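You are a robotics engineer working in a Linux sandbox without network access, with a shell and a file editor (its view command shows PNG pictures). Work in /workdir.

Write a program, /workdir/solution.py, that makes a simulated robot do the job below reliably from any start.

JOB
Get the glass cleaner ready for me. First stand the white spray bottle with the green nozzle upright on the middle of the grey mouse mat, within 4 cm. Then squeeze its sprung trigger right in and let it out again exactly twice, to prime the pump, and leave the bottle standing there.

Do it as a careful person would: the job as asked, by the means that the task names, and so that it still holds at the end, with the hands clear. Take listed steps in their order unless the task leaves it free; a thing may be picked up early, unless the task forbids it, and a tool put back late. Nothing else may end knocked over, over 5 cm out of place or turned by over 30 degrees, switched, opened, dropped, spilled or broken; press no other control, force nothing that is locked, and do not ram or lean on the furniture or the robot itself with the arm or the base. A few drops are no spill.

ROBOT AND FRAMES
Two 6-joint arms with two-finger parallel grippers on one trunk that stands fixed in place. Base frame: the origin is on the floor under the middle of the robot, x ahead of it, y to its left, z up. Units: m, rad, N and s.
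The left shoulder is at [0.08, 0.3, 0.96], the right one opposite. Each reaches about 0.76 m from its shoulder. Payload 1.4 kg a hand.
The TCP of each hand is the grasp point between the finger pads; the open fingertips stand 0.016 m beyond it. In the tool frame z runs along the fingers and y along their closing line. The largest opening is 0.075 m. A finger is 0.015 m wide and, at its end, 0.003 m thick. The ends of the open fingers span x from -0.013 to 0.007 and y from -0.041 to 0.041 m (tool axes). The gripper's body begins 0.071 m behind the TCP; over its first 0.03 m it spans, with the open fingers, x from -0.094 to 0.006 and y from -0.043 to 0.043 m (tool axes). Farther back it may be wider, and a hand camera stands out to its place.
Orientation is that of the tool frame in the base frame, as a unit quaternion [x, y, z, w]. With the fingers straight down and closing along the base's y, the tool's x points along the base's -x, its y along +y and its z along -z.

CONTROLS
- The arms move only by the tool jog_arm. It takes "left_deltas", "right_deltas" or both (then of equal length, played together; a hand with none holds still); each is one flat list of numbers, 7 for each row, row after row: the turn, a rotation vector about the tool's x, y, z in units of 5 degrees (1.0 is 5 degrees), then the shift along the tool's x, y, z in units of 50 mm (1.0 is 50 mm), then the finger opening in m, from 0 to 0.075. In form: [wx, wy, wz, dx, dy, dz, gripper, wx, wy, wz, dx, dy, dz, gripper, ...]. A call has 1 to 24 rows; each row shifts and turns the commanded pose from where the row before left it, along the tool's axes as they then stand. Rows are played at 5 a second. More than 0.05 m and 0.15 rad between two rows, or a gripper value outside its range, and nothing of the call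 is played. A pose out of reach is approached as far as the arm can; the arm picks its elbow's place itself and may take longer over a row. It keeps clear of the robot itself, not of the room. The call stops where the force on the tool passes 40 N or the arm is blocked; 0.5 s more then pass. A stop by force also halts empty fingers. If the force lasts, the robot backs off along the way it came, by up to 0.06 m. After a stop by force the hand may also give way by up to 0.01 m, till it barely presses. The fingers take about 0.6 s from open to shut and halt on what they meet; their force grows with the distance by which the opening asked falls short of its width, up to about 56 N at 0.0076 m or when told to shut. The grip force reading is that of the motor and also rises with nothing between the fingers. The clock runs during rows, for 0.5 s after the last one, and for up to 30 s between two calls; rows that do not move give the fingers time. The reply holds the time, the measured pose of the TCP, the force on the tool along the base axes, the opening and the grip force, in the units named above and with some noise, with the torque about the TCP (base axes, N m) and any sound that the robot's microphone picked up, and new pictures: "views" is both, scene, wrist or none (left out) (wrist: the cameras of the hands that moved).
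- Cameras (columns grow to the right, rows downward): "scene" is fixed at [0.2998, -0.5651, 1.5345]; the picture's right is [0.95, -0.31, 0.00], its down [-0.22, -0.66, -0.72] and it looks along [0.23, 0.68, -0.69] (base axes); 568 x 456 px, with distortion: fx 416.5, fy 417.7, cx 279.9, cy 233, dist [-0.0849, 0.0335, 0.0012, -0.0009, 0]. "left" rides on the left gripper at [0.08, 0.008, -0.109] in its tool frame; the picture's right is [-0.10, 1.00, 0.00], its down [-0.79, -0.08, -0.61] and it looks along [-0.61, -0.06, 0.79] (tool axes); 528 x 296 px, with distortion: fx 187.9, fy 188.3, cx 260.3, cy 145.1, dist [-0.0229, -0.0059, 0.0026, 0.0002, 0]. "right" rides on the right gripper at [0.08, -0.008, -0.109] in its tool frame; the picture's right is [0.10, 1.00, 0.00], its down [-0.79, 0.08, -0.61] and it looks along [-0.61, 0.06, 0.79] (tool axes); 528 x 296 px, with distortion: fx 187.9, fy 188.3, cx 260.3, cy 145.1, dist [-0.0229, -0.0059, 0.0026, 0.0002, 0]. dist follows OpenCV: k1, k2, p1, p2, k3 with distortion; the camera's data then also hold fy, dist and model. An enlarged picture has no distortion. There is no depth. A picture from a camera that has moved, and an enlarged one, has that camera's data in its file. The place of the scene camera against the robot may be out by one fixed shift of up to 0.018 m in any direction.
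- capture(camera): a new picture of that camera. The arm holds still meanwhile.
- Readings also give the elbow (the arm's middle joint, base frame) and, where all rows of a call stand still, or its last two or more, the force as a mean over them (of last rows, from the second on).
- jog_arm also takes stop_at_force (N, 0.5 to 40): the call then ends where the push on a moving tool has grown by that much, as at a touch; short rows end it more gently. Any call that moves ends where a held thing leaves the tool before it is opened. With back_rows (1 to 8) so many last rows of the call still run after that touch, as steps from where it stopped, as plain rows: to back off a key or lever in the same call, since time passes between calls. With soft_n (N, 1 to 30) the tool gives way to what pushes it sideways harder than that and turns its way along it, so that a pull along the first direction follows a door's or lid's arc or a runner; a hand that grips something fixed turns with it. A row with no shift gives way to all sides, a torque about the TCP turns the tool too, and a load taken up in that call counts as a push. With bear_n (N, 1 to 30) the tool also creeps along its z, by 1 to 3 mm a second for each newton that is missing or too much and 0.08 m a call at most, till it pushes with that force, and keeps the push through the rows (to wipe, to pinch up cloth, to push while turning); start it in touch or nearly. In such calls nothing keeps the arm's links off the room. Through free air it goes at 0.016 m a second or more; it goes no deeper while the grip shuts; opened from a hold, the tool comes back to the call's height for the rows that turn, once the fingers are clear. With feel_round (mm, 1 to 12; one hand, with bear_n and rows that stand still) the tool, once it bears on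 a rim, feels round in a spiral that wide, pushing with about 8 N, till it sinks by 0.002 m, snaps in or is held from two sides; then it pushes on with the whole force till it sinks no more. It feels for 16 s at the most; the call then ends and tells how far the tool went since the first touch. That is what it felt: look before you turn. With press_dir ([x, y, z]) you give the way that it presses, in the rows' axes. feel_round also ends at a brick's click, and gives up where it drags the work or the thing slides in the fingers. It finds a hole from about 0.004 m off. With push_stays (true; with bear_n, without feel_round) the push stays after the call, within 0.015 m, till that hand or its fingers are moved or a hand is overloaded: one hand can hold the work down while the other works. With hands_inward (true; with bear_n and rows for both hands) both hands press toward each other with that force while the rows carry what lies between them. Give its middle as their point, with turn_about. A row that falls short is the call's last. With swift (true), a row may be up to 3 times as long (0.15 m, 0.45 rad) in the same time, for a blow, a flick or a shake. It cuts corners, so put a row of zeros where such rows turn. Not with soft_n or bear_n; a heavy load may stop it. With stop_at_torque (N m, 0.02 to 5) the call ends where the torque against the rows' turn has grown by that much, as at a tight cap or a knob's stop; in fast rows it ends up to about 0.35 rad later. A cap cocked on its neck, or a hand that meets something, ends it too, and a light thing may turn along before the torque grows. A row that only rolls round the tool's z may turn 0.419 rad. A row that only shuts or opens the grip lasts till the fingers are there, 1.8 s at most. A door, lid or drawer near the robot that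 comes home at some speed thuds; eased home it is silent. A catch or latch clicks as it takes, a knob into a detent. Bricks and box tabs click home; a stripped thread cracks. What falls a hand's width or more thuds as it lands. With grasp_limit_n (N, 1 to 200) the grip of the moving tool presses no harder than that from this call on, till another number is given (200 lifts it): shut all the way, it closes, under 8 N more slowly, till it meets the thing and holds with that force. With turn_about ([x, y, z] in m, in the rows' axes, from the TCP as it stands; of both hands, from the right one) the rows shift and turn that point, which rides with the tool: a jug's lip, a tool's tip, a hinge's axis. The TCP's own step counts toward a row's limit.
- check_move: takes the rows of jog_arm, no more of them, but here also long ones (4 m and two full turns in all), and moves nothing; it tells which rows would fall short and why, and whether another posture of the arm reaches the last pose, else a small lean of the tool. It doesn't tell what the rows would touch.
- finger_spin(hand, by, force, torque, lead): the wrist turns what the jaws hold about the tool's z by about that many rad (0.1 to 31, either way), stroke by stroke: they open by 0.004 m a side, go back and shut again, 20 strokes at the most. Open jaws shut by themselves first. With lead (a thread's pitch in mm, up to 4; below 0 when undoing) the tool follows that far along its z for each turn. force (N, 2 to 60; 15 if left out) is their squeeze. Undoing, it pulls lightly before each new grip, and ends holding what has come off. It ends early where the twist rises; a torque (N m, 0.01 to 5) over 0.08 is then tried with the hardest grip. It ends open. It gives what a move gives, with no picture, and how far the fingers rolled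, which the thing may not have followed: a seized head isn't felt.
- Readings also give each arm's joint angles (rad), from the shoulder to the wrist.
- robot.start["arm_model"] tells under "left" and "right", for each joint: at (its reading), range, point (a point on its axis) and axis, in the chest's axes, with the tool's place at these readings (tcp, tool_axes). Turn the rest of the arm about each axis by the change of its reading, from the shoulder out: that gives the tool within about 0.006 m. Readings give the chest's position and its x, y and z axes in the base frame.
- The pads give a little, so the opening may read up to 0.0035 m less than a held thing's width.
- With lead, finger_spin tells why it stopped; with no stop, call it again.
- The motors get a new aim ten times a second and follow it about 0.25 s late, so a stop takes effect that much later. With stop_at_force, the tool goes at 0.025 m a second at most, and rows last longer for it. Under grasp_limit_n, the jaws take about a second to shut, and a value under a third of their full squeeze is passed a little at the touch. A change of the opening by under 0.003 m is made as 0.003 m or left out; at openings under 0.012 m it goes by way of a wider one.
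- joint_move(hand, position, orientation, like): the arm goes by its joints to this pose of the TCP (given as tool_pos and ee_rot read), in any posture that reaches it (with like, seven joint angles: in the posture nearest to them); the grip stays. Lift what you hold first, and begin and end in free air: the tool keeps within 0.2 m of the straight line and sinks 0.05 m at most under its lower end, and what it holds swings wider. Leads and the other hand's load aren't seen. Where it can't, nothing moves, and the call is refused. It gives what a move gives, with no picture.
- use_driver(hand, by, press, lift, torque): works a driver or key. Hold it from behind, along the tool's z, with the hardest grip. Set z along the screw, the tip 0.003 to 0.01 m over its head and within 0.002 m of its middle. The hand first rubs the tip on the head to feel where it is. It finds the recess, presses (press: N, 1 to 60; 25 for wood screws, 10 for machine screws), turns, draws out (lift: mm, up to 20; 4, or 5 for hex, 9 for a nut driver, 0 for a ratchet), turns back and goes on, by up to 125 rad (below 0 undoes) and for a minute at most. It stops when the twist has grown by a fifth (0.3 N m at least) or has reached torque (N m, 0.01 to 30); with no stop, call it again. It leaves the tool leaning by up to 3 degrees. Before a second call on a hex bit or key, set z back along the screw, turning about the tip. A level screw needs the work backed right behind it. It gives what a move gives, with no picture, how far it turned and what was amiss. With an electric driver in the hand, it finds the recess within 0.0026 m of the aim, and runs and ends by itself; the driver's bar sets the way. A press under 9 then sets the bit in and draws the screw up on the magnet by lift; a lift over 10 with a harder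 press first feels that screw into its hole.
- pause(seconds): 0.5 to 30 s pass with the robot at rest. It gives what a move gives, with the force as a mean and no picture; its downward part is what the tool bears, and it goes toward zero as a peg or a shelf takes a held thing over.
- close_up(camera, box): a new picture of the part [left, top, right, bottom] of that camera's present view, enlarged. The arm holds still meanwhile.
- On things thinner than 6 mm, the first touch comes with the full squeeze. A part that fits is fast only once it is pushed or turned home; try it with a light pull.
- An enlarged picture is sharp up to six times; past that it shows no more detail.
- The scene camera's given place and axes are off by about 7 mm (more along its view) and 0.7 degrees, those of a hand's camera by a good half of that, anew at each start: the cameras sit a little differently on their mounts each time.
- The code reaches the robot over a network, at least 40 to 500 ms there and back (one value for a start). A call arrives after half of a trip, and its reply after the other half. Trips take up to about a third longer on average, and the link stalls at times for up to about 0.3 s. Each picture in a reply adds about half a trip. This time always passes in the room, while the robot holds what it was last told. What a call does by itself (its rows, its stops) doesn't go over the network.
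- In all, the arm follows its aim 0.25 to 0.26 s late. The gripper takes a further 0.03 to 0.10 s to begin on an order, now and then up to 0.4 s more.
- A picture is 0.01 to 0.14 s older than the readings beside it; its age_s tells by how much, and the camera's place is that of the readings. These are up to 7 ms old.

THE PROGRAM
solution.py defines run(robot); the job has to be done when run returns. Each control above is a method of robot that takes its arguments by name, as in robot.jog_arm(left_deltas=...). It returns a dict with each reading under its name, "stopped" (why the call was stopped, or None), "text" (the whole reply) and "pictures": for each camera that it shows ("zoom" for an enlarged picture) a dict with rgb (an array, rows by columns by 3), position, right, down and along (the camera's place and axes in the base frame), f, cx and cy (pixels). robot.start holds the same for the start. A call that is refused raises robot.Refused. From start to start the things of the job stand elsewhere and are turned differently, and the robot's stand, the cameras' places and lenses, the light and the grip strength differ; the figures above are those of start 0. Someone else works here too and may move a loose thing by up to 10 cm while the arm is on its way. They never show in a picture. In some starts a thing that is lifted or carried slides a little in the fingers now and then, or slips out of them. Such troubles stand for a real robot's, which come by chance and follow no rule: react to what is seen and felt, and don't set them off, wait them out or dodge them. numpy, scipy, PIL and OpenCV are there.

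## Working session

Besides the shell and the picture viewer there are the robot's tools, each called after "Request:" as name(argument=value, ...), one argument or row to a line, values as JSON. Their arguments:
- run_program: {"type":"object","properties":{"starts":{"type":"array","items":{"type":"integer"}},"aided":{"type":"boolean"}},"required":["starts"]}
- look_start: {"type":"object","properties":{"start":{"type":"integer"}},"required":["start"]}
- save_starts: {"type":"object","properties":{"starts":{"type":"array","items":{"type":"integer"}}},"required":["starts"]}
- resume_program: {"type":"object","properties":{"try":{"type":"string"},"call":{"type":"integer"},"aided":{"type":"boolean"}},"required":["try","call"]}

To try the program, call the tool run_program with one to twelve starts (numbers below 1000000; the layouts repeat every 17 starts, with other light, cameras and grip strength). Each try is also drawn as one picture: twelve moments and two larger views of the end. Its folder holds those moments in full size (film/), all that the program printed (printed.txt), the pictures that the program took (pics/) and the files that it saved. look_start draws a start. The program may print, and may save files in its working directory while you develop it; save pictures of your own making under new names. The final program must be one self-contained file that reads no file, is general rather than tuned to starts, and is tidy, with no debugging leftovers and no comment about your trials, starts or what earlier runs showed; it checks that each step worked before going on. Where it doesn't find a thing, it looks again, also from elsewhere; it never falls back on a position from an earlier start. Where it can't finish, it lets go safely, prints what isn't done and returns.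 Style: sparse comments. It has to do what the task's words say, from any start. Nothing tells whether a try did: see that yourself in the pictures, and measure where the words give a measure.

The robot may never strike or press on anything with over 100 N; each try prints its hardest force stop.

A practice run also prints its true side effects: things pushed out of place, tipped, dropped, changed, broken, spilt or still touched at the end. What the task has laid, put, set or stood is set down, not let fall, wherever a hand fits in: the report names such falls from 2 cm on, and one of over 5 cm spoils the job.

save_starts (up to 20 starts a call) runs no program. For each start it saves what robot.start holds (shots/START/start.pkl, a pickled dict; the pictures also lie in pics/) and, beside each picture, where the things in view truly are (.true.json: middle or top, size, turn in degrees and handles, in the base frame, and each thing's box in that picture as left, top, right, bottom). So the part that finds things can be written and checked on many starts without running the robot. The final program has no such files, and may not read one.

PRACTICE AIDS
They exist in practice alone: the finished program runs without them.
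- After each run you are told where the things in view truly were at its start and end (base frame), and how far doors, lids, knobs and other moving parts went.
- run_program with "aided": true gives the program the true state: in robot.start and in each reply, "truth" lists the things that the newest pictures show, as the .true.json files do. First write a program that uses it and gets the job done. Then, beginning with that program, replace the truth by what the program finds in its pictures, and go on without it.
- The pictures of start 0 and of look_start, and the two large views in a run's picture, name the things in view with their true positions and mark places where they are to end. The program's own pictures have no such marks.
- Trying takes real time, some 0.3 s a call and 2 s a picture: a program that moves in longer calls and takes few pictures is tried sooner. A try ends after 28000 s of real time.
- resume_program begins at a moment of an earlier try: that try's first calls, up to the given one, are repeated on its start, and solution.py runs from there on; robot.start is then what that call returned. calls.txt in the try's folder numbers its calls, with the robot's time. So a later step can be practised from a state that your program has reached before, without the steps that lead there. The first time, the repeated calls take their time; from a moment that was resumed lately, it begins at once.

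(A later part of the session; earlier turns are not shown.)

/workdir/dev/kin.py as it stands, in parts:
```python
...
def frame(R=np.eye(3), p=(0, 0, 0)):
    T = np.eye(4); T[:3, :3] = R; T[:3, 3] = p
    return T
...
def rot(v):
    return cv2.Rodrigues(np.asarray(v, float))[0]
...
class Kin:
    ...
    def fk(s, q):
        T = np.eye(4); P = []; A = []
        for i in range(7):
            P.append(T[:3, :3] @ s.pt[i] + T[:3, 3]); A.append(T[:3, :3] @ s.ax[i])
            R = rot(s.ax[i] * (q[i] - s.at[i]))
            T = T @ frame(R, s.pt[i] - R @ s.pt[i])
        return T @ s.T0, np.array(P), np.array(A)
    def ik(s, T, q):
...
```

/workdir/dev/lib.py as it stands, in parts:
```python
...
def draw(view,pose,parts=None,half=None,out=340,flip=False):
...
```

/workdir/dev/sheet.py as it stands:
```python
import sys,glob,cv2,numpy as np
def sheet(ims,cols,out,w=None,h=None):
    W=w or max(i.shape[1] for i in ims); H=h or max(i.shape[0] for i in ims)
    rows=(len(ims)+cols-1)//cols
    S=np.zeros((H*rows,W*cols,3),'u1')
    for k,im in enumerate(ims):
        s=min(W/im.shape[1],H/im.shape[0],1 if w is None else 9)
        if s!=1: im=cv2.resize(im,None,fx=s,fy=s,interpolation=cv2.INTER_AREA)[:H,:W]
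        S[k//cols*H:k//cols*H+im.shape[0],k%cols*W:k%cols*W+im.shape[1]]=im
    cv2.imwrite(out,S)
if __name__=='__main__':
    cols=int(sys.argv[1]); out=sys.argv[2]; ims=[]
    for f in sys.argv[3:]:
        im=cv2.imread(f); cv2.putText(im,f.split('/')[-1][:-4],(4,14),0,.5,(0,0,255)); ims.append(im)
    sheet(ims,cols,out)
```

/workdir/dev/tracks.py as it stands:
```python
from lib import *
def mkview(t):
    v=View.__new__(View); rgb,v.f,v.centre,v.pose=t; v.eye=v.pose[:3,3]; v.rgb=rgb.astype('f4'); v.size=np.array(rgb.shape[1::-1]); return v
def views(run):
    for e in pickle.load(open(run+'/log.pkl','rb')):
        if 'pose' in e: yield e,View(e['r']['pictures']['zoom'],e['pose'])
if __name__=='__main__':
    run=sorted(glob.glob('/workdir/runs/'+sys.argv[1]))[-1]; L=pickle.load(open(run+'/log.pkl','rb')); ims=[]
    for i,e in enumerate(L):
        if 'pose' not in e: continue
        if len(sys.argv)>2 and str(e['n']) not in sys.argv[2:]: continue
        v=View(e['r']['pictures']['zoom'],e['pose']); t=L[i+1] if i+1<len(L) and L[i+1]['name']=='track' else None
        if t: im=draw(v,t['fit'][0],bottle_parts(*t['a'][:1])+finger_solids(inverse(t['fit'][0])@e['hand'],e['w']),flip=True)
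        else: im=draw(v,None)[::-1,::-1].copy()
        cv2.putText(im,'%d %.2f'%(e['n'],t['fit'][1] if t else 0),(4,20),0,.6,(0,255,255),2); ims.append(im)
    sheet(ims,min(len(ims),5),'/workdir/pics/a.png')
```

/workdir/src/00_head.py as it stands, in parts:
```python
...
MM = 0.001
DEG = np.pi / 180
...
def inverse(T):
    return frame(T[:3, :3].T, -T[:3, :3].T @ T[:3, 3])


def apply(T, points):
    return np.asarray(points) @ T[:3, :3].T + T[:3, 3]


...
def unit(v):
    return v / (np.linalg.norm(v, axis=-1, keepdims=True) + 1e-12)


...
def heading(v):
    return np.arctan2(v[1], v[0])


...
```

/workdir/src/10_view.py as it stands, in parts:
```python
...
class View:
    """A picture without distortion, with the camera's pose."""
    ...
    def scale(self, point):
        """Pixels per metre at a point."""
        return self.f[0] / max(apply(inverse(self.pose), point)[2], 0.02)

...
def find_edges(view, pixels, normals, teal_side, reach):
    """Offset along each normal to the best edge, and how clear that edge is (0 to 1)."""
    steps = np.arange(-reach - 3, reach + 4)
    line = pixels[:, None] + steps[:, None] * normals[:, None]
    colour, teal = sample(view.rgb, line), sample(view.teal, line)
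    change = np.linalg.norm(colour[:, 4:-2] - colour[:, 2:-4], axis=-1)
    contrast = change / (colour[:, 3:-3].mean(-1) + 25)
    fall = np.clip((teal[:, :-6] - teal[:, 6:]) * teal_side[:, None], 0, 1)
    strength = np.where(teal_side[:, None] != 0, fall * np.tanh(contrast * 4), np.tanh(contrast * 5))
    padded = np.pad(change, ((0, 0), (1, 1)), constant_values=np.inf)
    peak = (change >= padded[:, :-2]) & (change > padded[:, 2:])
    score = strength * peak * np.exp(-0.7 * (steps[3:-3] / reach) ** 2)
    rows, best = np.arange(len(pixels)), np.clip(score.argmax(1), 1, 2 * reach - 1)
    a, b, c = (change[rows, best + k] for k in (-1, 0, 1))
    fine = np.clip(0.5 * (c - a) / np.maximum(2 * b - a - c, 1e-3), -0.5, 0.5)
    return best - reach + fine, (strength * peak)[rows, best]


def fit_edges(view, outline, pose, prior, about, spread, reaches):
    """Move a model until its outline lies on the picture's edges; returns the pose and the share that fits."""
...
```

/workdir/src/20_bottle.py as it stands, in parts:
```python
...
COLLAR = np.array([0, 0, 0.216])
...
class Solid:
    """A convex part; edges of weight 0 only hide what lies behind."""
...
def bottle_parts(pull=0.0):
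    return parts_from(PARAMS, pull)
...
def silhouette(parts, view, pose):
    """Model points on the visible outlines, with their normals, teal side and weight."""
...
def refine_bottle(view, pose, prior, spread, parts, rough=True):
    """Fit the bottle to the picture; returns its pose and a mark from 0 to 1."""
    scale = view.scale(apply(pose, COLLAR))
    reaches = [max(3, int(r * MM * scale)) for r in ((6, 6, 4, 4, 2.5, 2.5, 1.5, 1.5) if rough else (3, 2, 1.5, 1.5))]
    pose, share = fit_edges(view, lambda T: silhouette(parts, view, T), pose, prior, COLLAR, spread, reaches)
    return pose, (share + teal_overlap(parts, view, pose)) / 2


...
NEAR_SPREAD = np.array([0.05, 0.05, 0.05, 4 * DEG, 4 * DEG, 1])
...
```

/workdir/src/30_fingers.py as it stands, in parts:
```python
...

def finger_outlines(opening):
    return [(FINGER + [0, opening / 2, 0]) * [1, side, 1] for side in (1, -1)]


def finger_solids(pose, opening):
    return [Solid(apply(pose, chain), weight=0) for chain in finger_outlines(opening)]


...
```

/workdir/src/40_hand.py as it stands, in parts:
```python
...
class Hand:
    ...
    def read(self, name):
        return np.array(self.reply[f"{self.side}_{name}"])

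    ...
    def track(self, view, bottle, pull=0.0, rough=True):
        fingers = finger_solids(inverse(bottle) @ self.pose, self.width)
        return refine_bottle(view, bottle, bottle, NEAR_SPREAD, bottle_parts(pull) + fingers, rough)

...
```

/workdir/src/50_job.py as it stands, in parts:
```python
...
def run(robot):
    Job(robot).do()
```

View /workdir/pics/a6.png

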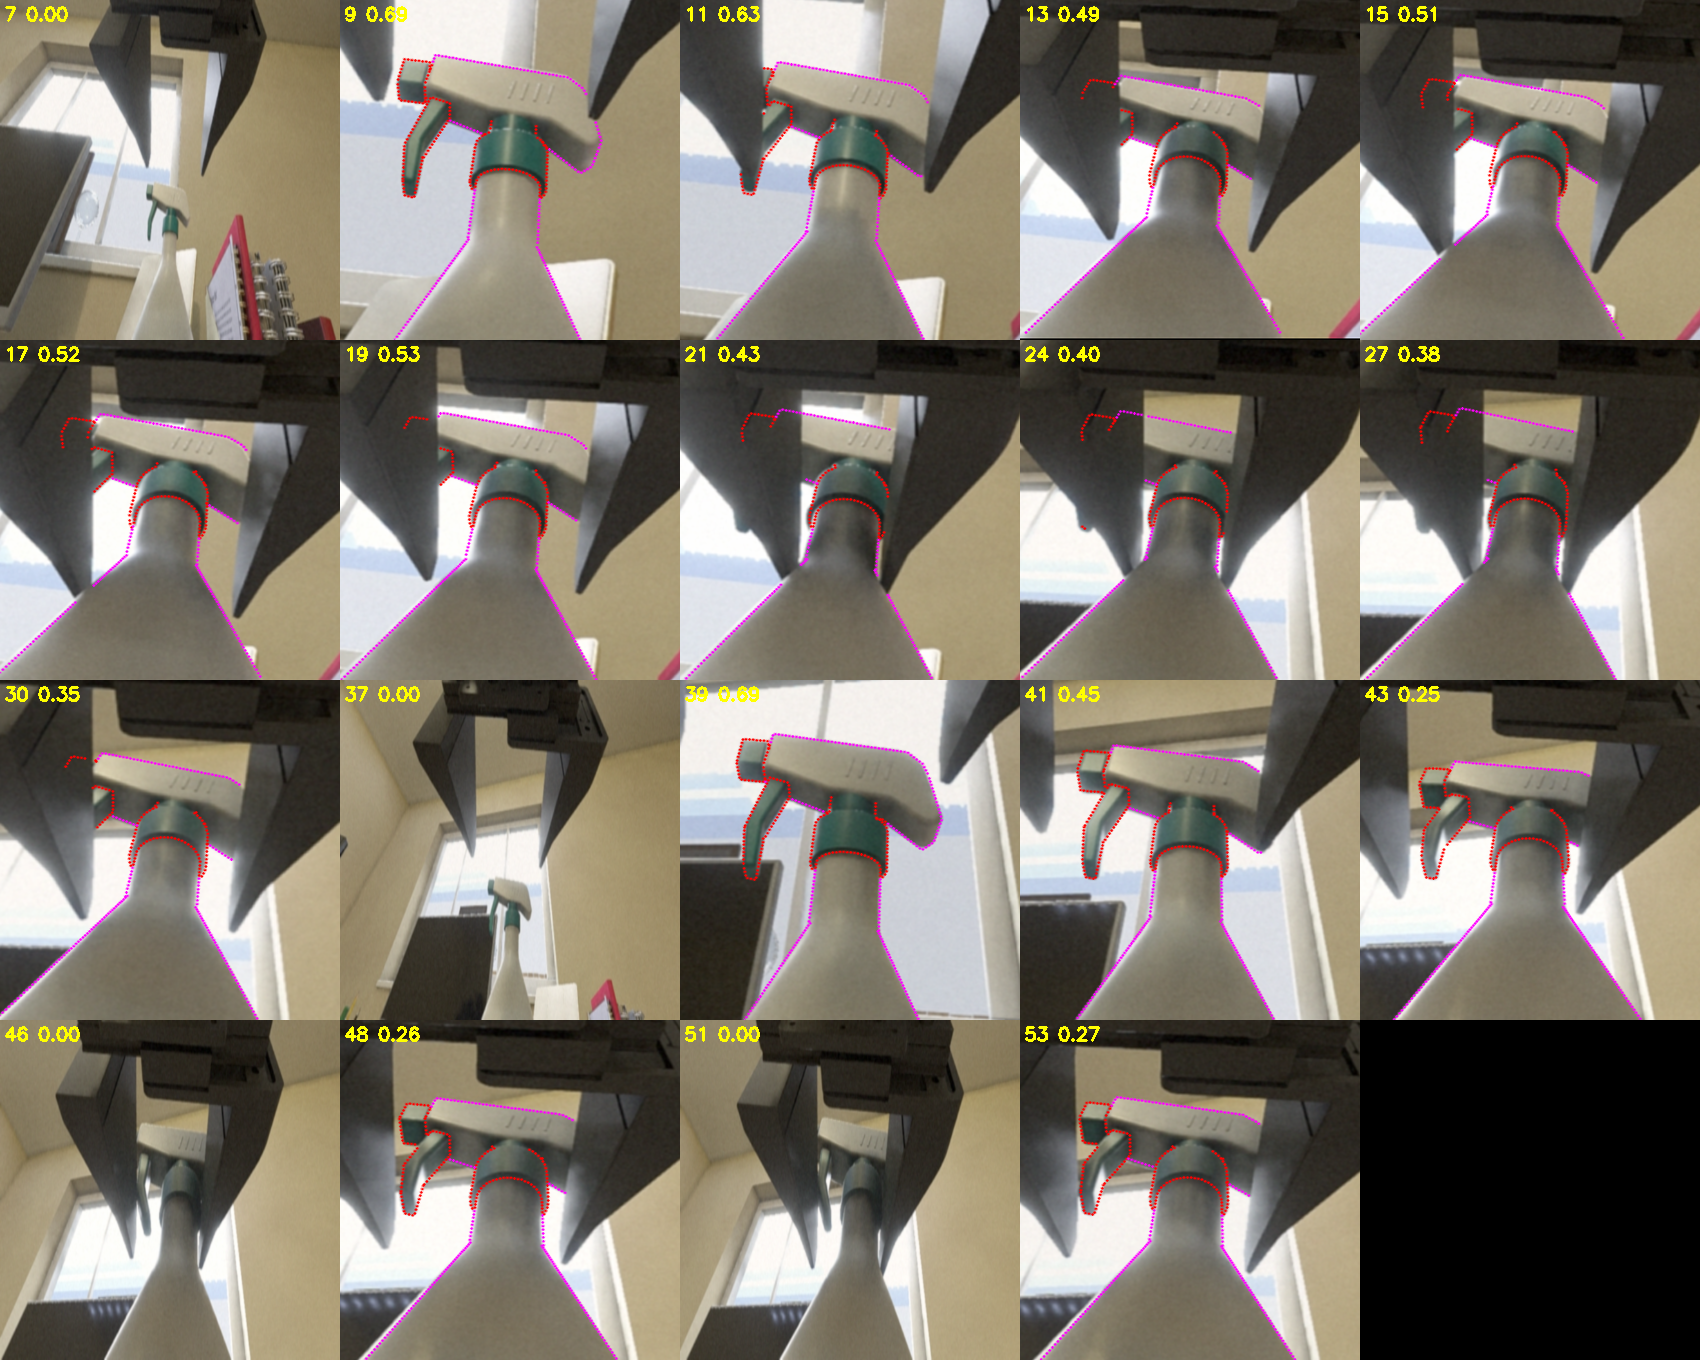

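```bash
cd /workdir/dev && cat kin.py; cat stiff.py; python3 - <<'E'
import pickle,numpy as np
s=pickle.load(open('/workdir/shots/0/start.pkl','rb'))
np.set_printoptions(precision=4,suppress=True)
for k,v in s['arm_model']['right'].items(): print(k,np.array(v))
print([k for k in s])
L=pickle.load(open('/workdir/runs/017_start6/log.pkl','rb'))
print(L[0]['r']['text'])
E
```

```text
import pickle
import numpy as np, cv2
from scipy.spatial.transform import Rotation as Rot
np.set_printoptions(precision=4,suppress=True,linewidth=160)

def frame(R=np.eye(3), p=(0, 0, 0)):
    T = np.eye(4); T[:3, :3] = R; T[:3, 3] = p
    return T
def inv(T):
    return frame(T[:3, :3].T, -T[:3, :3].T @ T[:3, 3])
def rot(v):
    return cv2.Rodrigues(np.asarray(v, float))[0]
def rotvec(R):
    return Rot.from_matrix(R).as_rotvec()
def level(yaw, pitch=0.0):
    return rot([0, 0, yaw]) @ rot([0, np.pi / 2 + pitch, 0])

class Kin:
    def __init__(s, start, side):
        m = start['arm_model'][side]
        s.at = np.array(m['at']); s.lo, s.hi = np.array(m['range']).T
        s.pt = np.array(m['point']) + start['chest position']; s.ax = np.array(m['axis'])
        s.T0 = frame(Rot.from_matrix(np.array(m['tool_axes']).T).as_matrix(), np.array(m['tcp']) + start['chest position'])
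    def fk(s, q):
        T = np.eye(4); P = []; A = []
        for i in range(7):
            P.append(T[:3, :3] @ s.pt[i] + T[:3, 3]); A.append(T[:3, :3] @ s.ax[i])
            R = rot(s.ax[i] * (q[i] - s.at[i]))
            T = T @ frame(R, s.pt[i] - R @ s.pt[i])
        return T @ s.T0, np.array(P), np.array(A)
    def ik(s, T, q):
        q = np.array(q, float)
        for _ in range(60):
            F, P, A = s.fk(q)
            e = np.r_[T[:3, 3] - F[:3, 3], 0.2 * rotvec(T[:3, :3] @ F[:3, :3].T)]
            if np.linalg.norm(e) < 2e-4: return q
            J = np.vstack([np.cross(A, F[:3, 3] - P).T, 0.2 * A.T])
            d = J.T @ np.linalg.solve(J @ J.T + 1e-4 * np.eye(6), e)
            q = np.clip(q + d * min(1, 0.4 / np.abs(d).max()), s.lo, s.hi)
        return None
def proj(p,X):
    d=np.array(X)-p['position']; z=d@p['along']; x=d@p['right']/z; y=d@p['down']/z
    if 'dist' in p:
        r2=x*x+y*y; k=p['dist']; s=1+k[0]*r2+k[1]*r2*r2
        x,y=x*s+2*k[2]*x*y+k[3]*(r2+2*x*x), y*s+k[2]*(r2+2*y*y)+2*k[3]*x*y
    return p['cx']+p['f']*x, p['cy']+p.get('fy',p['f'])*y
def camT(p):
    return frame(np.array([p['right'],p['down'],p['along']]).T,p['position'])
from lib import *
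import kin
run=sorted(glob.glob('/workdir/runs/'+sys.argv[1]))[-1]; L=pickle.load(open(run+'/log.pkl','rb'))
s0=pickle.load(open('/workdir/shots/%s/start.pkl'%run.split('start')[-1],'rb')); side=sys.argv[2]
K=kin.Kin(s0,side)
P=lambda r:frame(Rotation.from_quat(r[side+'_ee_rot']).as_matrix(),r[side+'_tool_pos'])
C=P(s0)
for e in L:
    if e['name']!='jog_arm' or side+'_deltas' not in e['kw']: continue
    for d in np.reshape(e['kw'][side+'_deltas'],(-1,7)): C=C@frame(rot(d[:3]*5*DEG),d[3:6]*.05)
    r=e['r']; q=np.array(r[side+'_joint angles']); q1=K.ik(P(r),q); qc=K.ik(C,q); F,Pp,A=K.fk(q)
    if qc is None: print(e['n'],'none'); continue
    tau=np.cross(A,F[:3,3]-Pp)@r[side+'_wrist_force']+A@r[side+'_wrist_torque']
    i=[0,1,3,4,5,6]; print(e['n'],'dq',np.degrees(q1-qc)[i].round(1),'tau',tau[i].round(2),'dp',((P(r)-C)[:3,3]*1000).round(0))
at [ 0.0045  0.4663  0.      1.6291  1.0414  1.5773 -0.0047]
range [[-2.5831  3.0194]
 [-1.5359  2.0595]
 [ 0.      0.    ]
 [ 0.0349  3.0543]
 [-1.5359  1.5359]
 [ 0.0349  3.1067]
 [-2.0595  2.0595]]
point [[ 0.06   -0.3    -0.0409]
 [ 0.08   -0.2999  0.    ]
 [ 0.08   -0.2999  0.    ]
 [ 0.1987 -0.2993  0.2358]
 [ 0.4408 -0.2983  0.165 ]
 [ 0.4807 -0.2981  0.0912]
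 [ 0.4413 -0.2985  0.0557]]
axis [[ 0.      0.      1.    ]
 [-0.0045  1.      0.    ]
 [ 0.      0.      0.    ]
 [-0.0045  1.      0.    ]
 [-0.0045  1.      0.    ]
 [-1.     -0.0045 -0.0046]
 [ 0.0046 -0.0064 -1.    ]]
slides [False False False False False False False]
tcp [ 0.3979 -0.2997 -0.0755]
tool_axes [[-0.9999 -0.0092 -0.0046]
 [-0.0091  0.9999 -0.0064]
 [ 0.0046 -0.0064 -1.    ]]
['stopped', 'text', 'clock', 'left_tool_pos', 'left_ee_rot', 'left_wrist_force', 'left_wrist_torque', 'left_grip_width', 'left_finger_force', 'left_joint angles', 'left_elbow', 'right_tool_pos', 'right_ee_rot', 'right_wrist_force', 'right_wrist_torque', 'right_grip_width', 'right_finger_force', 'right_joint angles', 'right_elbow', 'chest position', 'chest axes', 'pictures', 'arm_model']
clock: 4.7
left_tool_pos: [0.3723, 0.5178, 1.0385]
left_ee_rot: [-0.213, 0.678, 0.211, 0.672]
left_wrist_force: [3.4, 0.4, -1.2]
left_wrist_torque: [-0.01, 0.01, 0.01]
left_grip_width: 0.075
left_finger_force: 0.1
left_joint angles: [-0.609, -0.394, 0.0, 2.698, -0.724, 1.569, 0.0]
left_elbow: [-0.0071, 0.253, 1.2041]
right_tool_pos: [0.3977, -0.2991, 0.8846]
right_ee_rot: [-0.006, 1.0, -0.003, 0.001]
right_wrist_force: [0.6, 0.3, 0.3]
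right_wrist_torque: [0.03, 0.0, 0.0]
right_grip_width: 0.075
right_finger_force: 0.1
right_joint angles: [0.007, 0.468, 0.0, 1.628, 1.044, 1.578, -0.007]
right_elbow: [0.199, -0.299, 1.1961]
left joints allow a turn about the tool's z of: [1.92, -1.92]
chest position: [-0.0001, -0.0001, 0.9598]
chest axes: [[1.0, 0.0, 0.0], [0.0, 1.0, 0.0], [0.0, 0.0, 1.0]]
```

```bash
cd /workdir/dev && cat > fric.py <<'E'
from lib import *
import kin
def rows(run,side):
    L=pickle.load(open(run+'/log.pkl','rb'))
    s0=pickle.load(open('/workdir/shots/%s/start.pkl'%run.split('start')[-1],'rb')); K=kin.Kin(s0,side)
    P=lambda r:frame(Rotation.from_quat(r[side+'_ee_rot']).as_matrix(),r[side+'_tool_pos'])
    C=P(s0); last=None
    for e in L:
        if e['name']!='jog_arm' or side+'_deltas' not in e['kw']: continue
        for d in np.reshape(e['kw'][side+'_deltas'],(-1,7)): C=C@frame(rot(d[:3]*5*DEG),d[3:6]*.05)
        r=e['r']; q=np.array(r[side+'_joint angles']); q1=K.ik(P(r),q); qc=K.ik(C,q); F,Pp,A=K.fk(q)
        if qc is None: last=None; continue
        i=[0,1,3,4,5,6]
        tau=np.cross(A,F[:3,3]-Pp)@r[side+'_wrist_force']+A@r[side+'_wrist_torque']
        if last is not None: yield e['n'],np.degrees(qc-last[0])[i],np.degrees(q1-last[1])[i],np.degrees(qc-q1)[i],r[side+'_finger_force'],tau[i],(P(r)-C)[:3,3]*1000
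        last=qc,q1
if __name__=='__main__':
    np.set_printoptions(precision=1,formatter={'float':lambda x:'%5.1f'%x})
    for n,dc,dq,lag,f,tau,dp in rows(sorted(glob.glob('/workdir/runs/'+sys.argv[1]))[-1],sys.argv[2]): print('%2d'%n,'cmd',dc,'moved',dq,'lag',lag,'dp',dp,'%.0f'%f)
E
python3 fric.py 017_start6 right; python3 fric.py 017_start0 left;  python3 fric.py 017_start11 right
```

```text
 6 cmd [ 52.8  48.1 -29.0 -24.1  19.6  -1.6] moved [ 52.2  47.2 -28.1 -24.1  19.4  -0.9] lag [  0.2   0.5  -0.6  -0.2   0.0  -0.3] dp [ -2.0  -2.3  -0.6] 0
 8 cmd [ -2.1  12.8 -17.5   3.5  -3.6  -2.2] moved [ -1.6  12.6 -17.6   3.0  -3.5  -2.2] lag [ -0.2   0.6  -0.5   0.3  -0.1  -0.3] dp [ -2.2   1.6   3.8] 0
10 cmd [ -1.8   7.6 -17.1  11.5  -0.3   0.4] moved [ -1.8   7.6 -16.8  10.9  -0.3   0.0] lag [ -0.2   0.7  -0.7   1.0  -0.1   0.1] dp [ -2.3   1.3   5.6] 0
12 cmd [ -1.2   9.1 -17.0   7.9  -0.7   0.1] moved [ -1.1   9.0 -17.0   7.9  -0.5  -0.0] lag [ -0.3   0.8  -0.7   0.9  -0.3   0.2] dp [ -2.2   2.2   7.2] 0
14 cmd [ -0.1  -1.2   2.3  -0.2  -0.5  -0.1] moved [ -0.2  -0.0   1.3   0.5  -0.6   0.1] lag [ -0.2  -0.4   0.3   0.2  -0.1  -0.0] dp [  0.6   2.0  -0.9] 0
16 cmd [  0.1  -1.3   1.1  -0.4  -0.0  -0.1] moved [  0.0  -0.3   1.0  -0.2   0.1  -0.2] lag [ -0.2  -1.4   0.4   0.0  -0.2   0.0] dp [  0.9   1.6 -13.4] 0
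18 cmd [  0.0  -1.0  -0.0  -0.1  -0.0   0.0] moved [  0.0  -1.3   0.2  -0.1  -0.0   0.0] lag [ -0.1  -1.2   0.2   0.0  -0.3   0.0] dp [  0.6   0.9 -12.0] 0
20 cmd [ -0.0   0.0  -0.0   0.0  -0.0   0.0] moved [  0.0  -0.0  -0.1   0.1  -0.2  -0.1] lag [ -0.1  -1.1   0.3  -0.1  -0.0   0.1] dp [  0.7   1.8 -11.4] 58
22 cmd [ -0.0  -1.4  -1.2  -4.0   0.0  -0.0] moved [ -0.1  -0.1   0.2  -0.3  -0.2   0.0] lag [ -0.1  -2.3  -1.1  -3.7   0.1   0.1] dp [ -1.0   1.0 -52.0] 58
23 cmd [ 35.3 -35.5  63.6 -28.1  24.8  -2.9] moved [ 35.1 -37.4  63.6 -25.9  25.9  -3.1] lag [  0.1  -0.4  -1.0  -5.9  -0.9   0.3] dp [ -2.5  -7.7 -30.5] 58
25 cmd [ -0.6  -0.6   2.7   3.2   0.6  -0.0] moved [ -0.2  -0.2   1.5  -1.8   0.1   0.6] lag [ -0.2  -0.8   0.2  -1.0  -0.4  -0.4] dp [ -0.4   0.9  -8.3] 58
26 cmd [  0.1  -0.0   0.5  -0.5   0.4  -0.0] moved [ -0.0   0.0   0.6  -0.9   0.1   0.4] lag [ -0.1  -0.9   0.1  -0.6  -0.1  -0.8] dp [ -0.2   1.4  -7.9] 58
29 cmd [ -0.0   0.0  -0.0  -0.0  -0.0  -0.0] moved [ -0.0   0.0   0.0  -0.1  -0.1   0.0] lag [ -0.1  -0.9   0.1  -0.5  -0.0  -0.8] dp [ -0.1   1.6  -7.6] 0
31 cmd [ 19.9 -12.1  18.1  -9.7  19.6  -4.7] moved [ 19.5 -12.3  17.9  -9.5  19.2  -4.8] lag [  0.3  -0.6   0.3  -0.7   0.4  -0.8] dp [  1.5   1.8  -3.4] 0
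32 cmd [-77.5 -36.5 -59.6 105.2 -45.5   9.1] moved [-77.3 -36.9 -59.7 105.4 -45.3   8.2] lag [  0.1  -0.2   0.4  -0.8   0.3   0.1] dp [ -0.2   0.4  -0.9] 0
33 cmd [-25.7  10.9  52.5 -62.2 -14.9   1.1] moved [-25.7  10.4  53.0 -63.1 -14.9   1.0] lag [  0.1   0.3  -0.0   0.1   0.3   0.1] dp [ -0.2   0.6   2.4] 0
35 cmd [ 79.2 -16.5 -42.9  54.1  43.6  -4.0] moved [ 79.3 -16.0 -43.2  54.7  44.1  -3.6] lag [ -0.1  -0.2   0.3  -0.5  -0.2  -0.3] dp [ -0.1  -0.1  -0.6] 0
36 cmd [ 28.2  30.9  55.0 -90.7  15.8  -4.5] moved [ 28.0  31.4  54.9 -92.1  15.6  -4.9] lag [  0.1  -0.6   0.4   0.9  -0.1   0.0] dp [  1.2   1.3   1.5] 0
38 cmd [-11.0   7.4  -7.9   4.0 -11.0   2.7] moved [-10.5   6.9  -7.1   4.1 -10.7   2.4] lag [ -0.4  -0.1  -0.4   0.8  -0.4   0.3] dp [ -1.8  -0.8  -0.7] 0
40 cmd [ -9.0   8.3  -9.7   1.7  -8.7   1.7] moved [ -8.9   8.1  -9.6   1.5  -8.5   1.6] lag [ -0.5   0.0  -0.5   1.0  -0.6   0.4] dp [ -2.6  -0.6   0.4] 0
42 cmd [ -5.7   6.3  -8.0   2.3  -6.8   0.8] moved [ -5.6   6.4  -7.9   2.0  -6.8   0.6] lag [ -0.5   0.0  -0.6   1.2  -0.6   0.5] dp [ -3.1  -0.0   0.9] 0
44 cmd [  0.0   0.0  -0.0   0.0  -0.0   0.0] moved [ -0.0  -0.1  -0.1   0.3   0.2   0.3] lag [ -0.5   0.1  -0.5   0.9  -0.8   0.2] dp [ -2.7  -0.5   1.0] 0
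45 cmd [ -0.8  -0.5   0.7  -0.1  -0.8   0.1] moved [ -0.9   0.0   0.1  -0.2  -0.6  -0.6] lag [ -0.4  -0.5   0.1   1.0  -1.1   0.9] dp [ -0.4   0.0   0.9] 52
47 cmd [  0.8   0.5  -0.7   0.1   0.8  -0.1] moved [  0.3   0.2   0.0   0.3  -0.5   0.4] lag [  0.1  -0.1  -0.6   0.8   0.3   0.4] dp [ -1.1  -1.3  -1.7] 0
49 cmd [ -0.0  -0.0  -0.0   0.0  -0.0   0.0] moved [  0.2   0.1  -0.1   0.1   0.2   0.3] lag [ -0.1  -0.2  -0.5   0.7   0.1   0.2] dp [ -1.5  -0.2  -2.5] 0
50 cmd [ -0.9  -0.5   0.6  -0.1  -0.9   0.1] moved [ -0.7  -0.2   0.0   0.4  -0.1  -0.5] lag [ -0.3  -0.5   0.2   0.2  -0.7   0.8] dp [  0.0  -0.0  -2.3] 58
52 cmd [  0.9   0.5  -0.6   0.1   0.9  -0.1] moved [  0.3   0.1   0.0   0.2  -0.4   0.4] lag [  0.3  -0.1  -0.5   0.1   0.5   0.3] dp [ -0.3  -1.8  -3.7] 0
54 cmd [ 16.8 -17.8  20.7  -4.3  16.7  -2.2] moved [ 16.8 -16.8  20.0  -5.0  16.7  -1.7] lag [  0.3  -1.2   0.2   0.7   0.6  -0.3] dp [  1.7   1.7  -3.2] 0
55 cmd [-73.2 -29.6 -59.9  94.8 -36.7   3.9] moved [-72.2 -30.9 -59.6  95.7 -35.3   3.4] lag [ -0.7   0.1  -0.2  -0.2  -0.9   0.3] dp [ -0.2   0.9  -2.2] 0
56 cmd [-25.0  11.0  53.3 -63.2 -12.6   0.5] moved [-25.7  10.9  53.0 -63.4 -13.7   0.8] lag [  0.0   0.3   0.1  -0.1   0.1  -0.0] dp [ -0.1   0.3   1.8] 0
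 6 cmd [ 71.0  57.9 -43.2 -21.0  43.0  -4.7] moved [ 71.0  57.1 -42.2 -22.0  43.0  -4.7] lag [  0.1   0.6  -0.6   0.3   0.1  -0.0] dp [ -1.5   1.7   2.3] 0
 7 cmd [  1.2   0.8  -1.0   0.0   0.7  -0.2] moved [  1.0   0.8  -1.0  -0.2   0.7  -0.2] lag [  0.2   0.6  -0.6   0.6   0.1  -0.0] dp [ -0.7   3.2   3.1] 0
 9 cmd [ -2.7   5.4 -16.4  10.7  -3.2   1.5] moved [ -2.3   5.2 -16.3  10.4  -2.8   1.0] lag [ -0.2   0.7  -0.8   1.0  -0.3   0.4] dp [ -2.9   1.0   4.7] 0
11 cmd [ -4.0   8.8 -14.4   5.5  -3.0   0.3] moved [ -3.9   8.9 -15.0   6.1  -2.9   0.2] lag [ -0.2   0.6  -0.2   0.4  -0.4   0.5] dp [ -1.8  -0.0   6.9] 0
13 cmd [ -2.7  10.1 -16.0   3.0  -2.3  -0.4] moved [ -2.7  10.3 -15.9   2.8  -2.2  -0.2] lag [ -0.2   0.5  -0.3   0.5  -0.6   0.3] dp [ -1.7   0.1   5.7] 0
15 cmd [ -0.4  -0.8  -1.1   2.3  -1.6  -0.9] moved [ -0.4  -0.1  -1.0   2.2  -1.7  -0.7] lag [ -0.2  -0.1  -0.4   0.6  -0.4   0.2] dp [ -1.6  -1.1  -2.5] 0
17 cmd [  0.2  -0.5  -0.4   0.1   1.0  -0.2] moved [  0.0  -0.1  -0.1   0.4   0.3   0.1] lag [ -0.0  -0.5  -0.7   0.3   0.2  -0.1] dp [ -0.5  -0.5  -9.9] 0
19 cmd [  0.3  -0.4  -0.4  -0.2   0.9  -0.3] moved [  0.2   0.0  -0.5   0.1   0.7  -0.3] lag [  0.1  -0.9  -0.6   0.0   0.3  -0.0] dp [  0.3  -0.2 -14.9] 0
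 6 cmd [ 70.6  54.4 -39.4 -21.1  37.4  -4.3] moved [ 70.4  53.3 -38.2 -21.1  37.3  -3.9] lag [  0.0   0.6  -0.9  -0.2   0.1  -0.1] dp [ -2.5  -2.0  -0.6] 0
 7 cmd [  1.2   0.8  -0.9   0.0   0.6  -0.1] moved [  1.1   0.9  -1.2   0.0   0.5   0.1] lag [  0.1   0.5  -0.6  -0.2   0.3  -0.4] dp [ -1.5  -1.6  -0.2] 0
 9 cmd [ -3.4  12.9 -20.1   7.9  -2.2   2.6] moved [ -3.0  12.7 -20.0   7.1  -1.7   1.9] lag [ -0.3   0.7  -0.7   0.6  -0.2   0.3] dp [ -2.9   0.4   4.9] 0
11 cmd [ -3.7   8.2 -17.4  11.2  -3.5   1.6] moved [ -3.7   8.3 -17.6  11.3  -3.5   1.6] lag [ -0.2   0.7  -0.5   0.5  -0.2   0.3] dp [ -2.1   1.3   5.9] 0
13 cmd [  0.7   0.2  -0.8   0.9   1.8   0.4] moved [  0.2   0.0  -0.7   0.7   1.2  -0.0] lag [  0.3   0.8  -0.6   0.7   0.5   0.6] dp [ -0.1  -2.6   7.2] 0
15 cmd [  0.6  -0.1  -0.1   0.5   0.3   0.5] moved [  0.6   0.1  -0.3   0.7   0.5   0.5] lag [  0.2   0.7  -0.4   0.4   0.3   0.6] dp [  0.1  -2.2   6.9] 0
17 cmd [ -2.6   9.1 -17.7   8.5  -2.9   0.1] moved [ -2.2   8.7 -16.5   7.6  -2.3   0.3] lag [ -0.3   1.2  -1.5   1.2  -0.3   0.4] dp [ -3.6   0.5   6.6] 0
19 cmd [ -0.8   0.8  -1.7   0.6  -1.4  -0.8] moved [ -0.8   0.9  -2.2   1.1  -1.2  -0.1] lag [ -0.3   1.0  -1.0   0.7  -0.5  -0.2] dp [ -3.1   1.3   6.4] 0
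21 cmd [  0.0   0.0  -0.0   0.0   0.0  -0.0] moved [ -0.1   0.3  -0.5   0.1  -0.3  -0.2] lag [ -0.2   0.7  -0.5   0.6  -0.3  -0.0] dp [ -1.8   1.3   6.5] 51
23 cmd [  0.0  -1.4  -1.2  -3.6   0.0   0.1] moved [  0.0   0.0  -0.3   0.0   0.1   0.1] lag [ -0.3  -0.7  -1.5  -3.1  -0.4  -0.1] dp [ -3.5   0.8 -32.8] 52
24 cmd [ 17.8  -8.1  15.3  -6.9 -13.4   1.4] moved [ 17.5  -8.7  14.1  -4.0 -13.6   1.0] lag [  0.1  -0.2  -0.3  -6.0  -0.2   0.3] dp [ -0.6  -3.4 -29.8] 52
26 cmd [ -0.4   0.2   1.9   4.4  -0.1  -0.1] moved [ -0.2   0.2   1.3  -2.8  -0.1  -0.0] lag [ -0.0  -0.2   0.3   1.2  -0.2   0.3] dp [  1.0   0.5   4.9] 52
27 cmd [ -0.2   0.8  -1.3   0.4  -0.1   0.0] moved [ -0.1  -0.0  -0.4   0.9  -0.2   0.2] lag [ -0.1   0.7  -0.6   0.7  -0.1   0.1] dp [ -1.9   0.1   6.0] 52
30 cmd [ -0.0   0.0  -0.0   0.0  -0.0  -0.0] moved [ -0.0   0.1  -0.1   0.3  -0.2  -0.1] lag [ -0.1   0.6  -0.5   0.4   0.1   0.1] dp [ -1.9   0.5   5.1] 0
```

```bash
cd /workdir && python3 - <<'E'
import re
p='src/10_view.py'; s=open(p).read()
s=s.replace("""    strength = np.where(teal_side[:, None] != 0, fall * np.tanh(contrast * 4), np.tanh(contrast * 5))
""","""    strength = np.tanh(contrast * 5) * np.where(teal_side[:, None] != 0, 0.7 + 0.3 * fall, 1)
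""")
open(p,'w').write(s)
p='src/30_fingers.py'; s=open(p).read()
s=s.replace('''def finger_solids(pose, opening):
    return [Solid(apply(pose, chain), weight=0) for chain in finger_outlines(opening)]
''','''def hand_solids(pose, opening):
    roots = [(FINGER_ROOT + [0, opening / 2, 0]) * [1, side, 1] for side in (1, -1)]
    shapes = [np.vstack(pair) for pair in zip(finger_outlines(opening), roots)] + [PALM]
    return [Solid(apply(pose, shape), weight=0) for shape in shapes]
''')
s=s.replace('''

def finger_outlines''','''FINGER_ROOT = MM * np.array([(6.5, 19, -68), (6.5, 0, -68), (-58, 0, -58)])
PALM = MM * np.array([(x, y, z) for x in (-94, 8) for y in (-43, 43) for z in (-100, -62)])


def finger_outlines''',1)
open(p,'w').write(s)
E
sed -i 's/finger_solids/hand_solids/' src/40_hand.py dev/tracks.py; sed -n 1,20p src/30_fingers.py
cat > dev/t_track.py <<'E'
from lib import *
def cases(pat):
    for run in sorted(glob.glob('/workdir/runs/'+pat)):
        L=pickle.load(open(run+'/log.pkl','rb'))
        for i,e in enumerate(L):
            if 'pose' in e and i+1<len(L) and L[i+1]['name']=='track':
                yield run.split('/')[-1],e,View(e['r']['pictures']['zoom'],e['pose']),L[i+1]
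def rel(hand,B):
    D=inverse(B)@hand; z=unit(D[:3,2]*[1,1,0]); return np.array([-D[:3,3]@z*1000,np.cross(z,D[:3,3])[2]*1000,D[2,3]*1000,np.degrees(heading(D[:,2])),-np.degrees(D[2,2]),np.degrees(D[2,1])])
if __name__=='__main__':
    np.set_printoptions(formatter={'float':lambda x:'%6.1f'%x}); ims=[]
    for run,e,v,t in cases(sys.argv[1]):
        B=t['prior']; parts=bottle_parts()+hand_solids(inverse(B)@e['hand'],e['w'])
        T,m=refine_bottle(v,B,B,NEAR_SPREAD,parts)
        sh=fit_edges(v,lambda T:silhouette(parts,v,T),T,T,COLLAR,NEAR_SPREAD/100,[max(3,int(1.5*MM*v.scale(apply(T,COLLAR))))])[1]
        c=apply(T,COLLAR); print(run[4:],'%2d w%2.0f'%(e['n'],e['w']*1000),'old %.2f new %.2f share %.2f'%(t['fit'][1],m,sh),rel(e['hand'],T),'collar',c*1000)
        im=draw(v,T,parts,flip=True,out=280); cv2.putText(im,'%s %d %.2f'%(run[9:],e['n'],sh),(4,20),0,.6,(0,255,255),2); ims.append(im)
    sheet(ims[:42],7,'/workdir/pics/a.png')
E
cd dev && python3 t_track.py '017*'
```

```text
# ---------------------------------------------------------------- the fingers
# A finger's outline as its camera sees it, in the tool frame, with y counted from the inner face.

FINGER = MM * np.array([(6.5, 19.2, -42), (6.5, 11.7, -24), (6.5, 6.7, -12), (6.5, 4.1, 3), (6.5, 1.9, 14.8),
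                        (4.6, 0, 16.4), (-4.9, 0, 16.6), (-10.4, 0, 12), (-25.2, 0, -8), (-37.7, 0, -28)])
FINGER_ROOT = MM * np.array([(6.5, 19, -68), (6.5, 0, -68), (-58, 0, -58)])
PALM = MM * np.array([(x, y, z) for x in (-94, 8) for y in (-43, 43) for z in (-100, -62)])


def finger_outlines(opening):
    return [(FINGER + [0, opening / 2, 0]) * [1, side, 1] for side in (1, -1)]


def hand_solids(pose, opening):
    roots = [(FINGER_ROOT + [0, opening / 2, 0]) * [1, side, 1] for side in (1, -1)]
    shapes = [np.vstack(pair) for pair in zip(finger_outlines(opening), roots)] + [PALM]
    return [Solid(apply(pose, shape), weight=0) for shape in shapes]


def finger_edges(view, pose, opening):
start0 10 w56 old 0.85 new 0.88 share 0.84 [ 105.3   -5.7  191.3   69.0   -3.4    0.1] collar [ 726.5   61.8 1037.3]
start0 12 w56 old 0.67 new 0.69 share 0.59 [  53.2    0.5  188.4   68.4   -0.9    0.8] collar [ 727.5   60.4 1037.5]
start0 14 w56 old 0.58 new 0.65 share 0.61 [   3.6   -1.3  182.0   71.3   -4.9   -0.8] collar [ 725.2   60.7 1036.2]
start0 16 w56 old 0.54 new 0.65 share 0.64 [   7.8   -0.4  174.7   69.6   -3.3    0.2] collar [ 732.0   59.8 1045.5]
start0 18 w56 old 0.53 new 0.63 share 0.64 [   7.2    0.3  175.3   70.0   -3.1    0.3] collar [ 731.2   60.1 1045.6]
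start0 20 w56 old 0.48 new 0.59 share 0.63 [   6.9    2.1  178.6   70.8   -3.3    0.4] collar [ 730.8   58.1 1045.5]
start11 10 w56 old 0.72 new 0.78 share 0.72 [ 106.9    1.4  184.4   90.0   -6.2   -0.5] collar [ 738.8  -45.3 1007.5]
start11 12 w56 old 0.67 new 0.72 share 0.68 [  50.1   -2.2  183.9   90.9   -4.4   -0.5] collar [ 737.6  -42.3 1010.1]
start11 14 w56 old 0.67 new 0.74 share 0.70 [  49.0   -5.6  185.6   89.8   -4.3   -0.4] collar [ 736.8  -40.2 1010.6]
start11 16 w56 old 0.69 new 0.74 share 0.69 [  51.3    0.7  184.6   89.5   -3.8    0.1] collar [ 736.1  -40.4 1010.8]
start11 18 w56 old 0.54 new 0.68 share 0.72 [  13.5    4.5  183.0   89.4   -3.4    0.9] collar [ 738.2  -42.3 1012.1]
start11 20 w56 old 0.44 new 0.60 share 0.73 [   5.5    0.3  185.3   89.7   -4.0    0.6] collar [ 738.0  -42.0 1011.9]
start11 22 w30 old 0.38 new 0.59 share 0.74 [   4.9    0.3  185.6   88.8   -3.8    0.5] collar [ 738.4  -41.8 1011.8]
start11 25 w30 old 0.23 new 0.53 share 0.68 [   4.5   -0.0  184.9   88.6   -6.9    0.1] collar [ 595.0  169.1 1019.9]
start11 28 w30 old 0.22 new 0.54 share 0.65 [   5.1   -0.3  184.8   89.0   -7.6   -0.2] collar [ 597.5  166.1 1018.3]
start11 31 w56 old 0.13 new 0.23 share 0.46 [   5.2    0.1  184.2   94.8   -7.3    1.3] collar [ 597.2  167.0 1018.1]
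start14  9 w56 old 0.71 new 0.76 share 0.73 [  94.7    2.7  196.6  -13.5   -3.6   -1.4] collar [ 743.4  -31.7 1032.3]
start14 11 w56 old 0.54 new 0.63 share 0.69 [  53.6    2.5  185.2  -14.7   -2.9    1.0] collar [ 745.3  -31.3 1032.8]
start14 13 w56 old 0.52 new 0.58 share 0.64 [  48.0    0.3  186.2  -15.9   -3.6    1.0] collar [ 747.5  -31.3 1034.3]
start14 15 w56 old 0.20 new 0.31 share 0.59 [   0.7   -0.1  193.1  -14.6   -6.4   -0.7] collar [ 744.6  -33.5 1031.5]
start14 17 w56 old 0.24 new 0.35 share 0.61 [   3.9    0.4  176.3  -14.7   -5.0   -0.2] collar [ 745.9  -32.6 1034.2]
start14 19 w56 old 0.19 new 0.29 share 0.57 [   1.6    1.2  185.5  -14.8   -3.9    0.4] collar [ 745.2  -33.0 1033.1]
start14 21 w56 old 0.16 new 0.27 share 0.54 [   3.8    2.7  182.2  -14.5   -4.2    0.3] collar [ 747.9  -34.4 1038.6]
start3  9 w56 old 0.63 new 0.70 share 0.73 [  95.3    1.6  190.9   -5.2   -4.6   -0.6] collar [ 702.9 -112.5 1016.2]
start3 11 w56 old 0.44 new 0.53 share 0.65 [  49.6   -2.6  184.7   -5.7   -4.7    0.4] collar [ 700.0 -111.5 1017.2]
start3 13 w56 old 0.44 new 0.51 share 0.58 [  53.7   -0.5  164.4   -4.9   -2.4    0.9] collar [ 703.5 -110.3 1026.1]
start3 15 w56 old 0.48 new 0.57 share 0.67 [  52.9    0.9  183.0   -6.7   -3.8    0.7] collar [ 702.9 -110.9 1025.4]
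start3 17 w56 old 0.19 new 0.30 share 0.59 [   6.0   -2.6  208.8   -7.4   -6.2    0.3] collar [ 697.6 -111.7 1019.2]
start3 19 w56 old 0.17 new 0.30 share 0.60 [   7.0   -1.7  185.4   -7.6   -5.3    0.1] collar [ 697.7 -111.5 1019.8]
start3 21 w56 old 0.17 new 0.30 share 0.61 [   5.0    7.1  182.0   -2.9   -3.1    0.0] collar [ 698.3 -115.0 1020.2]
start3 23 w56 old 0.15 new 0.26 share 0.51 [   3.0   -2.6  174.0   -6.0    1.5    0.3] collar [ 695.0 -113.8 1021.4]
start6  9 w56 old 0.69 new 0.77 share 0.75 [ 104.5    6.2  182.9  -93.4   -6.4    0.2] collar [ 758.6 -187.4 1012.2]
start6 11 w56 old 0.63 new 0.72 share 0.66 [  52.3    0.5  186.1  -95.3   -3.9    0.2] collar [ 757.8 -188.4 1015.7]
start6 13 w56 old 0.49 new 0.61 share 0.70 [   5.6    0.8  184.0  -95.4   -4.2   -0.1] collar [ 756.6 -188.5 1016.9]
start6 15 w56 old 0.51 new 0.67 share 0.70 [   8.4   -0.2  171.6  -95.6   -2.9   -0.4] collar [ 756.2 -188.7 1017.3]
start6 17 w56 old 0.52 new 0.69 share 0.71 [  11.1   -0.9  167.6  -95.7   -2.3   -0.7] collar [ 756.1 -188.4 1017.0]
start6 19 w56 old 0.53 new 0.65 share 0.71 [  12.2   -1.3  180.4  -95.3   -3.4   -0.3] collar [ 756.5 -188.0 1018.0]
start6 21 w31 old 0.43 new 0.62 share 0.71 [  13.1    0.0  179.6  -94.8   -3.1   -0.3] collar [ 757.4 -188.2 1019.3]
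start6 24 w31 old 0.40 new 0.61 share 0.73 [  12.6    0.1  179.8  -95.5   -4.6   -0.2] collar [ 452.0  -42.9 1022.4]
start6 27 w31 old 0.38 new 0.58 share 0.71 [  13.0   -0.1  179.5  -95.9   -3.6    0.0] collar [ 447.6  -50.4 1021.0]
start6 30 w56 old 0.35 new 0.51 share 0.71 [  12.2    1.0  180.2  -95.9   -3.5   -0.4] collar [ 447.0  -51.6 1020.6]
start6 39 w75 old 0.69 new 0.78 share 0.78 [ 106.0   15.5  195.1  -89.5   -4.5   -0.6] collar [ 446.3  -51.1 1019.9]
start6 41 w75 old 0.45 new 0.60 share 0.65 [  47.7   15.1  199.0  -90.3   -5.2    0.1] collar [ 446.4  -50.9 1019.6]
start6 43 w75 old 0.25 new 0.41 share 0.62 [   1.9   16.1  197.8  -89.3   -5.4   -0.0] collar [ 445.9  -51.2 1019.7]
start6 48 w74 old 0.26 new 0.42 share 0.64 [  -0.7   13.2  194.8  -92.1   -4.5    0.1] collar [ 444.5  -50.2 1020.2]
start6 53 w75 old 0.27 new 0.42 share 0.65 [  -2.7   11.5  192.6  -92.6   -3.8   -0.1] collar [ 443.0  -49.7 1020.3]
start9  9 w56 old 0.79 new 0.84 share 0.80 [ 107.7    4.1  190.3  100.9   -4.4   -1.3] collar [ 657.4 -138.1 1021.4]
start9 11 w56 old 0.78 new 0.82 share 0.80 [  52.4    2.3  184.9   99.7   -3.9   -0.3] collar [ 657.0 -139.2 1022.3]
start9 13 w56 old 0.53 new 0.70 share 0.74 [   6.6    1.1  185.6   98.4   -3.8    0.8] collar [ 656.8 -140.4 1022.0]
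start9 15 w30 old 0.47 new 0.70 share 0.78 [   5.6   -0.0  186.8   98.3   -4.1    1.2] collar [ 656.1 -140.4 1021.1]
start9 18 w29 old 0.34 new 0.67 share 0.72 [   6.2    0.1  188.0   97.8   -8.0    0.1] collar [ 553.7  139.6 1031.6]
start9 21 w29 old 0.35 new 0.67 share 0.72 [   6.3    0.1  187.8   97.7   -8.4    0.1] collar [ 555.8  140.1 1030.1]
start9 24 w56 old 0.17 new 0.24 share 0.43 [   6.7    1.8  182.8   99.1   -8.5   -0.7] collar [ 554.9  142.2 1035.5]
start9 33 w75 old 0.74 new 0.82 share 0.82 [  99.2  -13.2  204.4   90.0   -6.4    0.5] collar [ 539.5  134.1 1028.1]
start9 35 w75 old 0.60 new 0.69 share 0.69 [  49.6   -8.3  198.4   89.7   -4.1   -0.1] collar [ 542.7  132.2 1029.3]
start9 37 w75 old 0.57 new 0.69 share 0.70 [  46.6  -14.8  195.1   90.2   -3.7   -0.5] collar [ 542.7  132.6 1028.8]
start9 39 w75 old 0.41 new 0.56 share 0.66 [   1.1  -12.3  197.4   89.5   -5.9    0.7] collar [ 543.4  130.8 1029.3]
start9 44 w74 old 0.40 new 0.55 share 0.65 [  -0.3  -14.0  196.2   89.1   -5.6    1.2] collar [ 543.3  131.1 1029.7]
start9 49 w74 old 0.41 new 0.55 share 0.65 [  -1.5  -14.0  195.3   89.7   -5.3    1.1] collar [ 542.4  130.1 1029.4]
```

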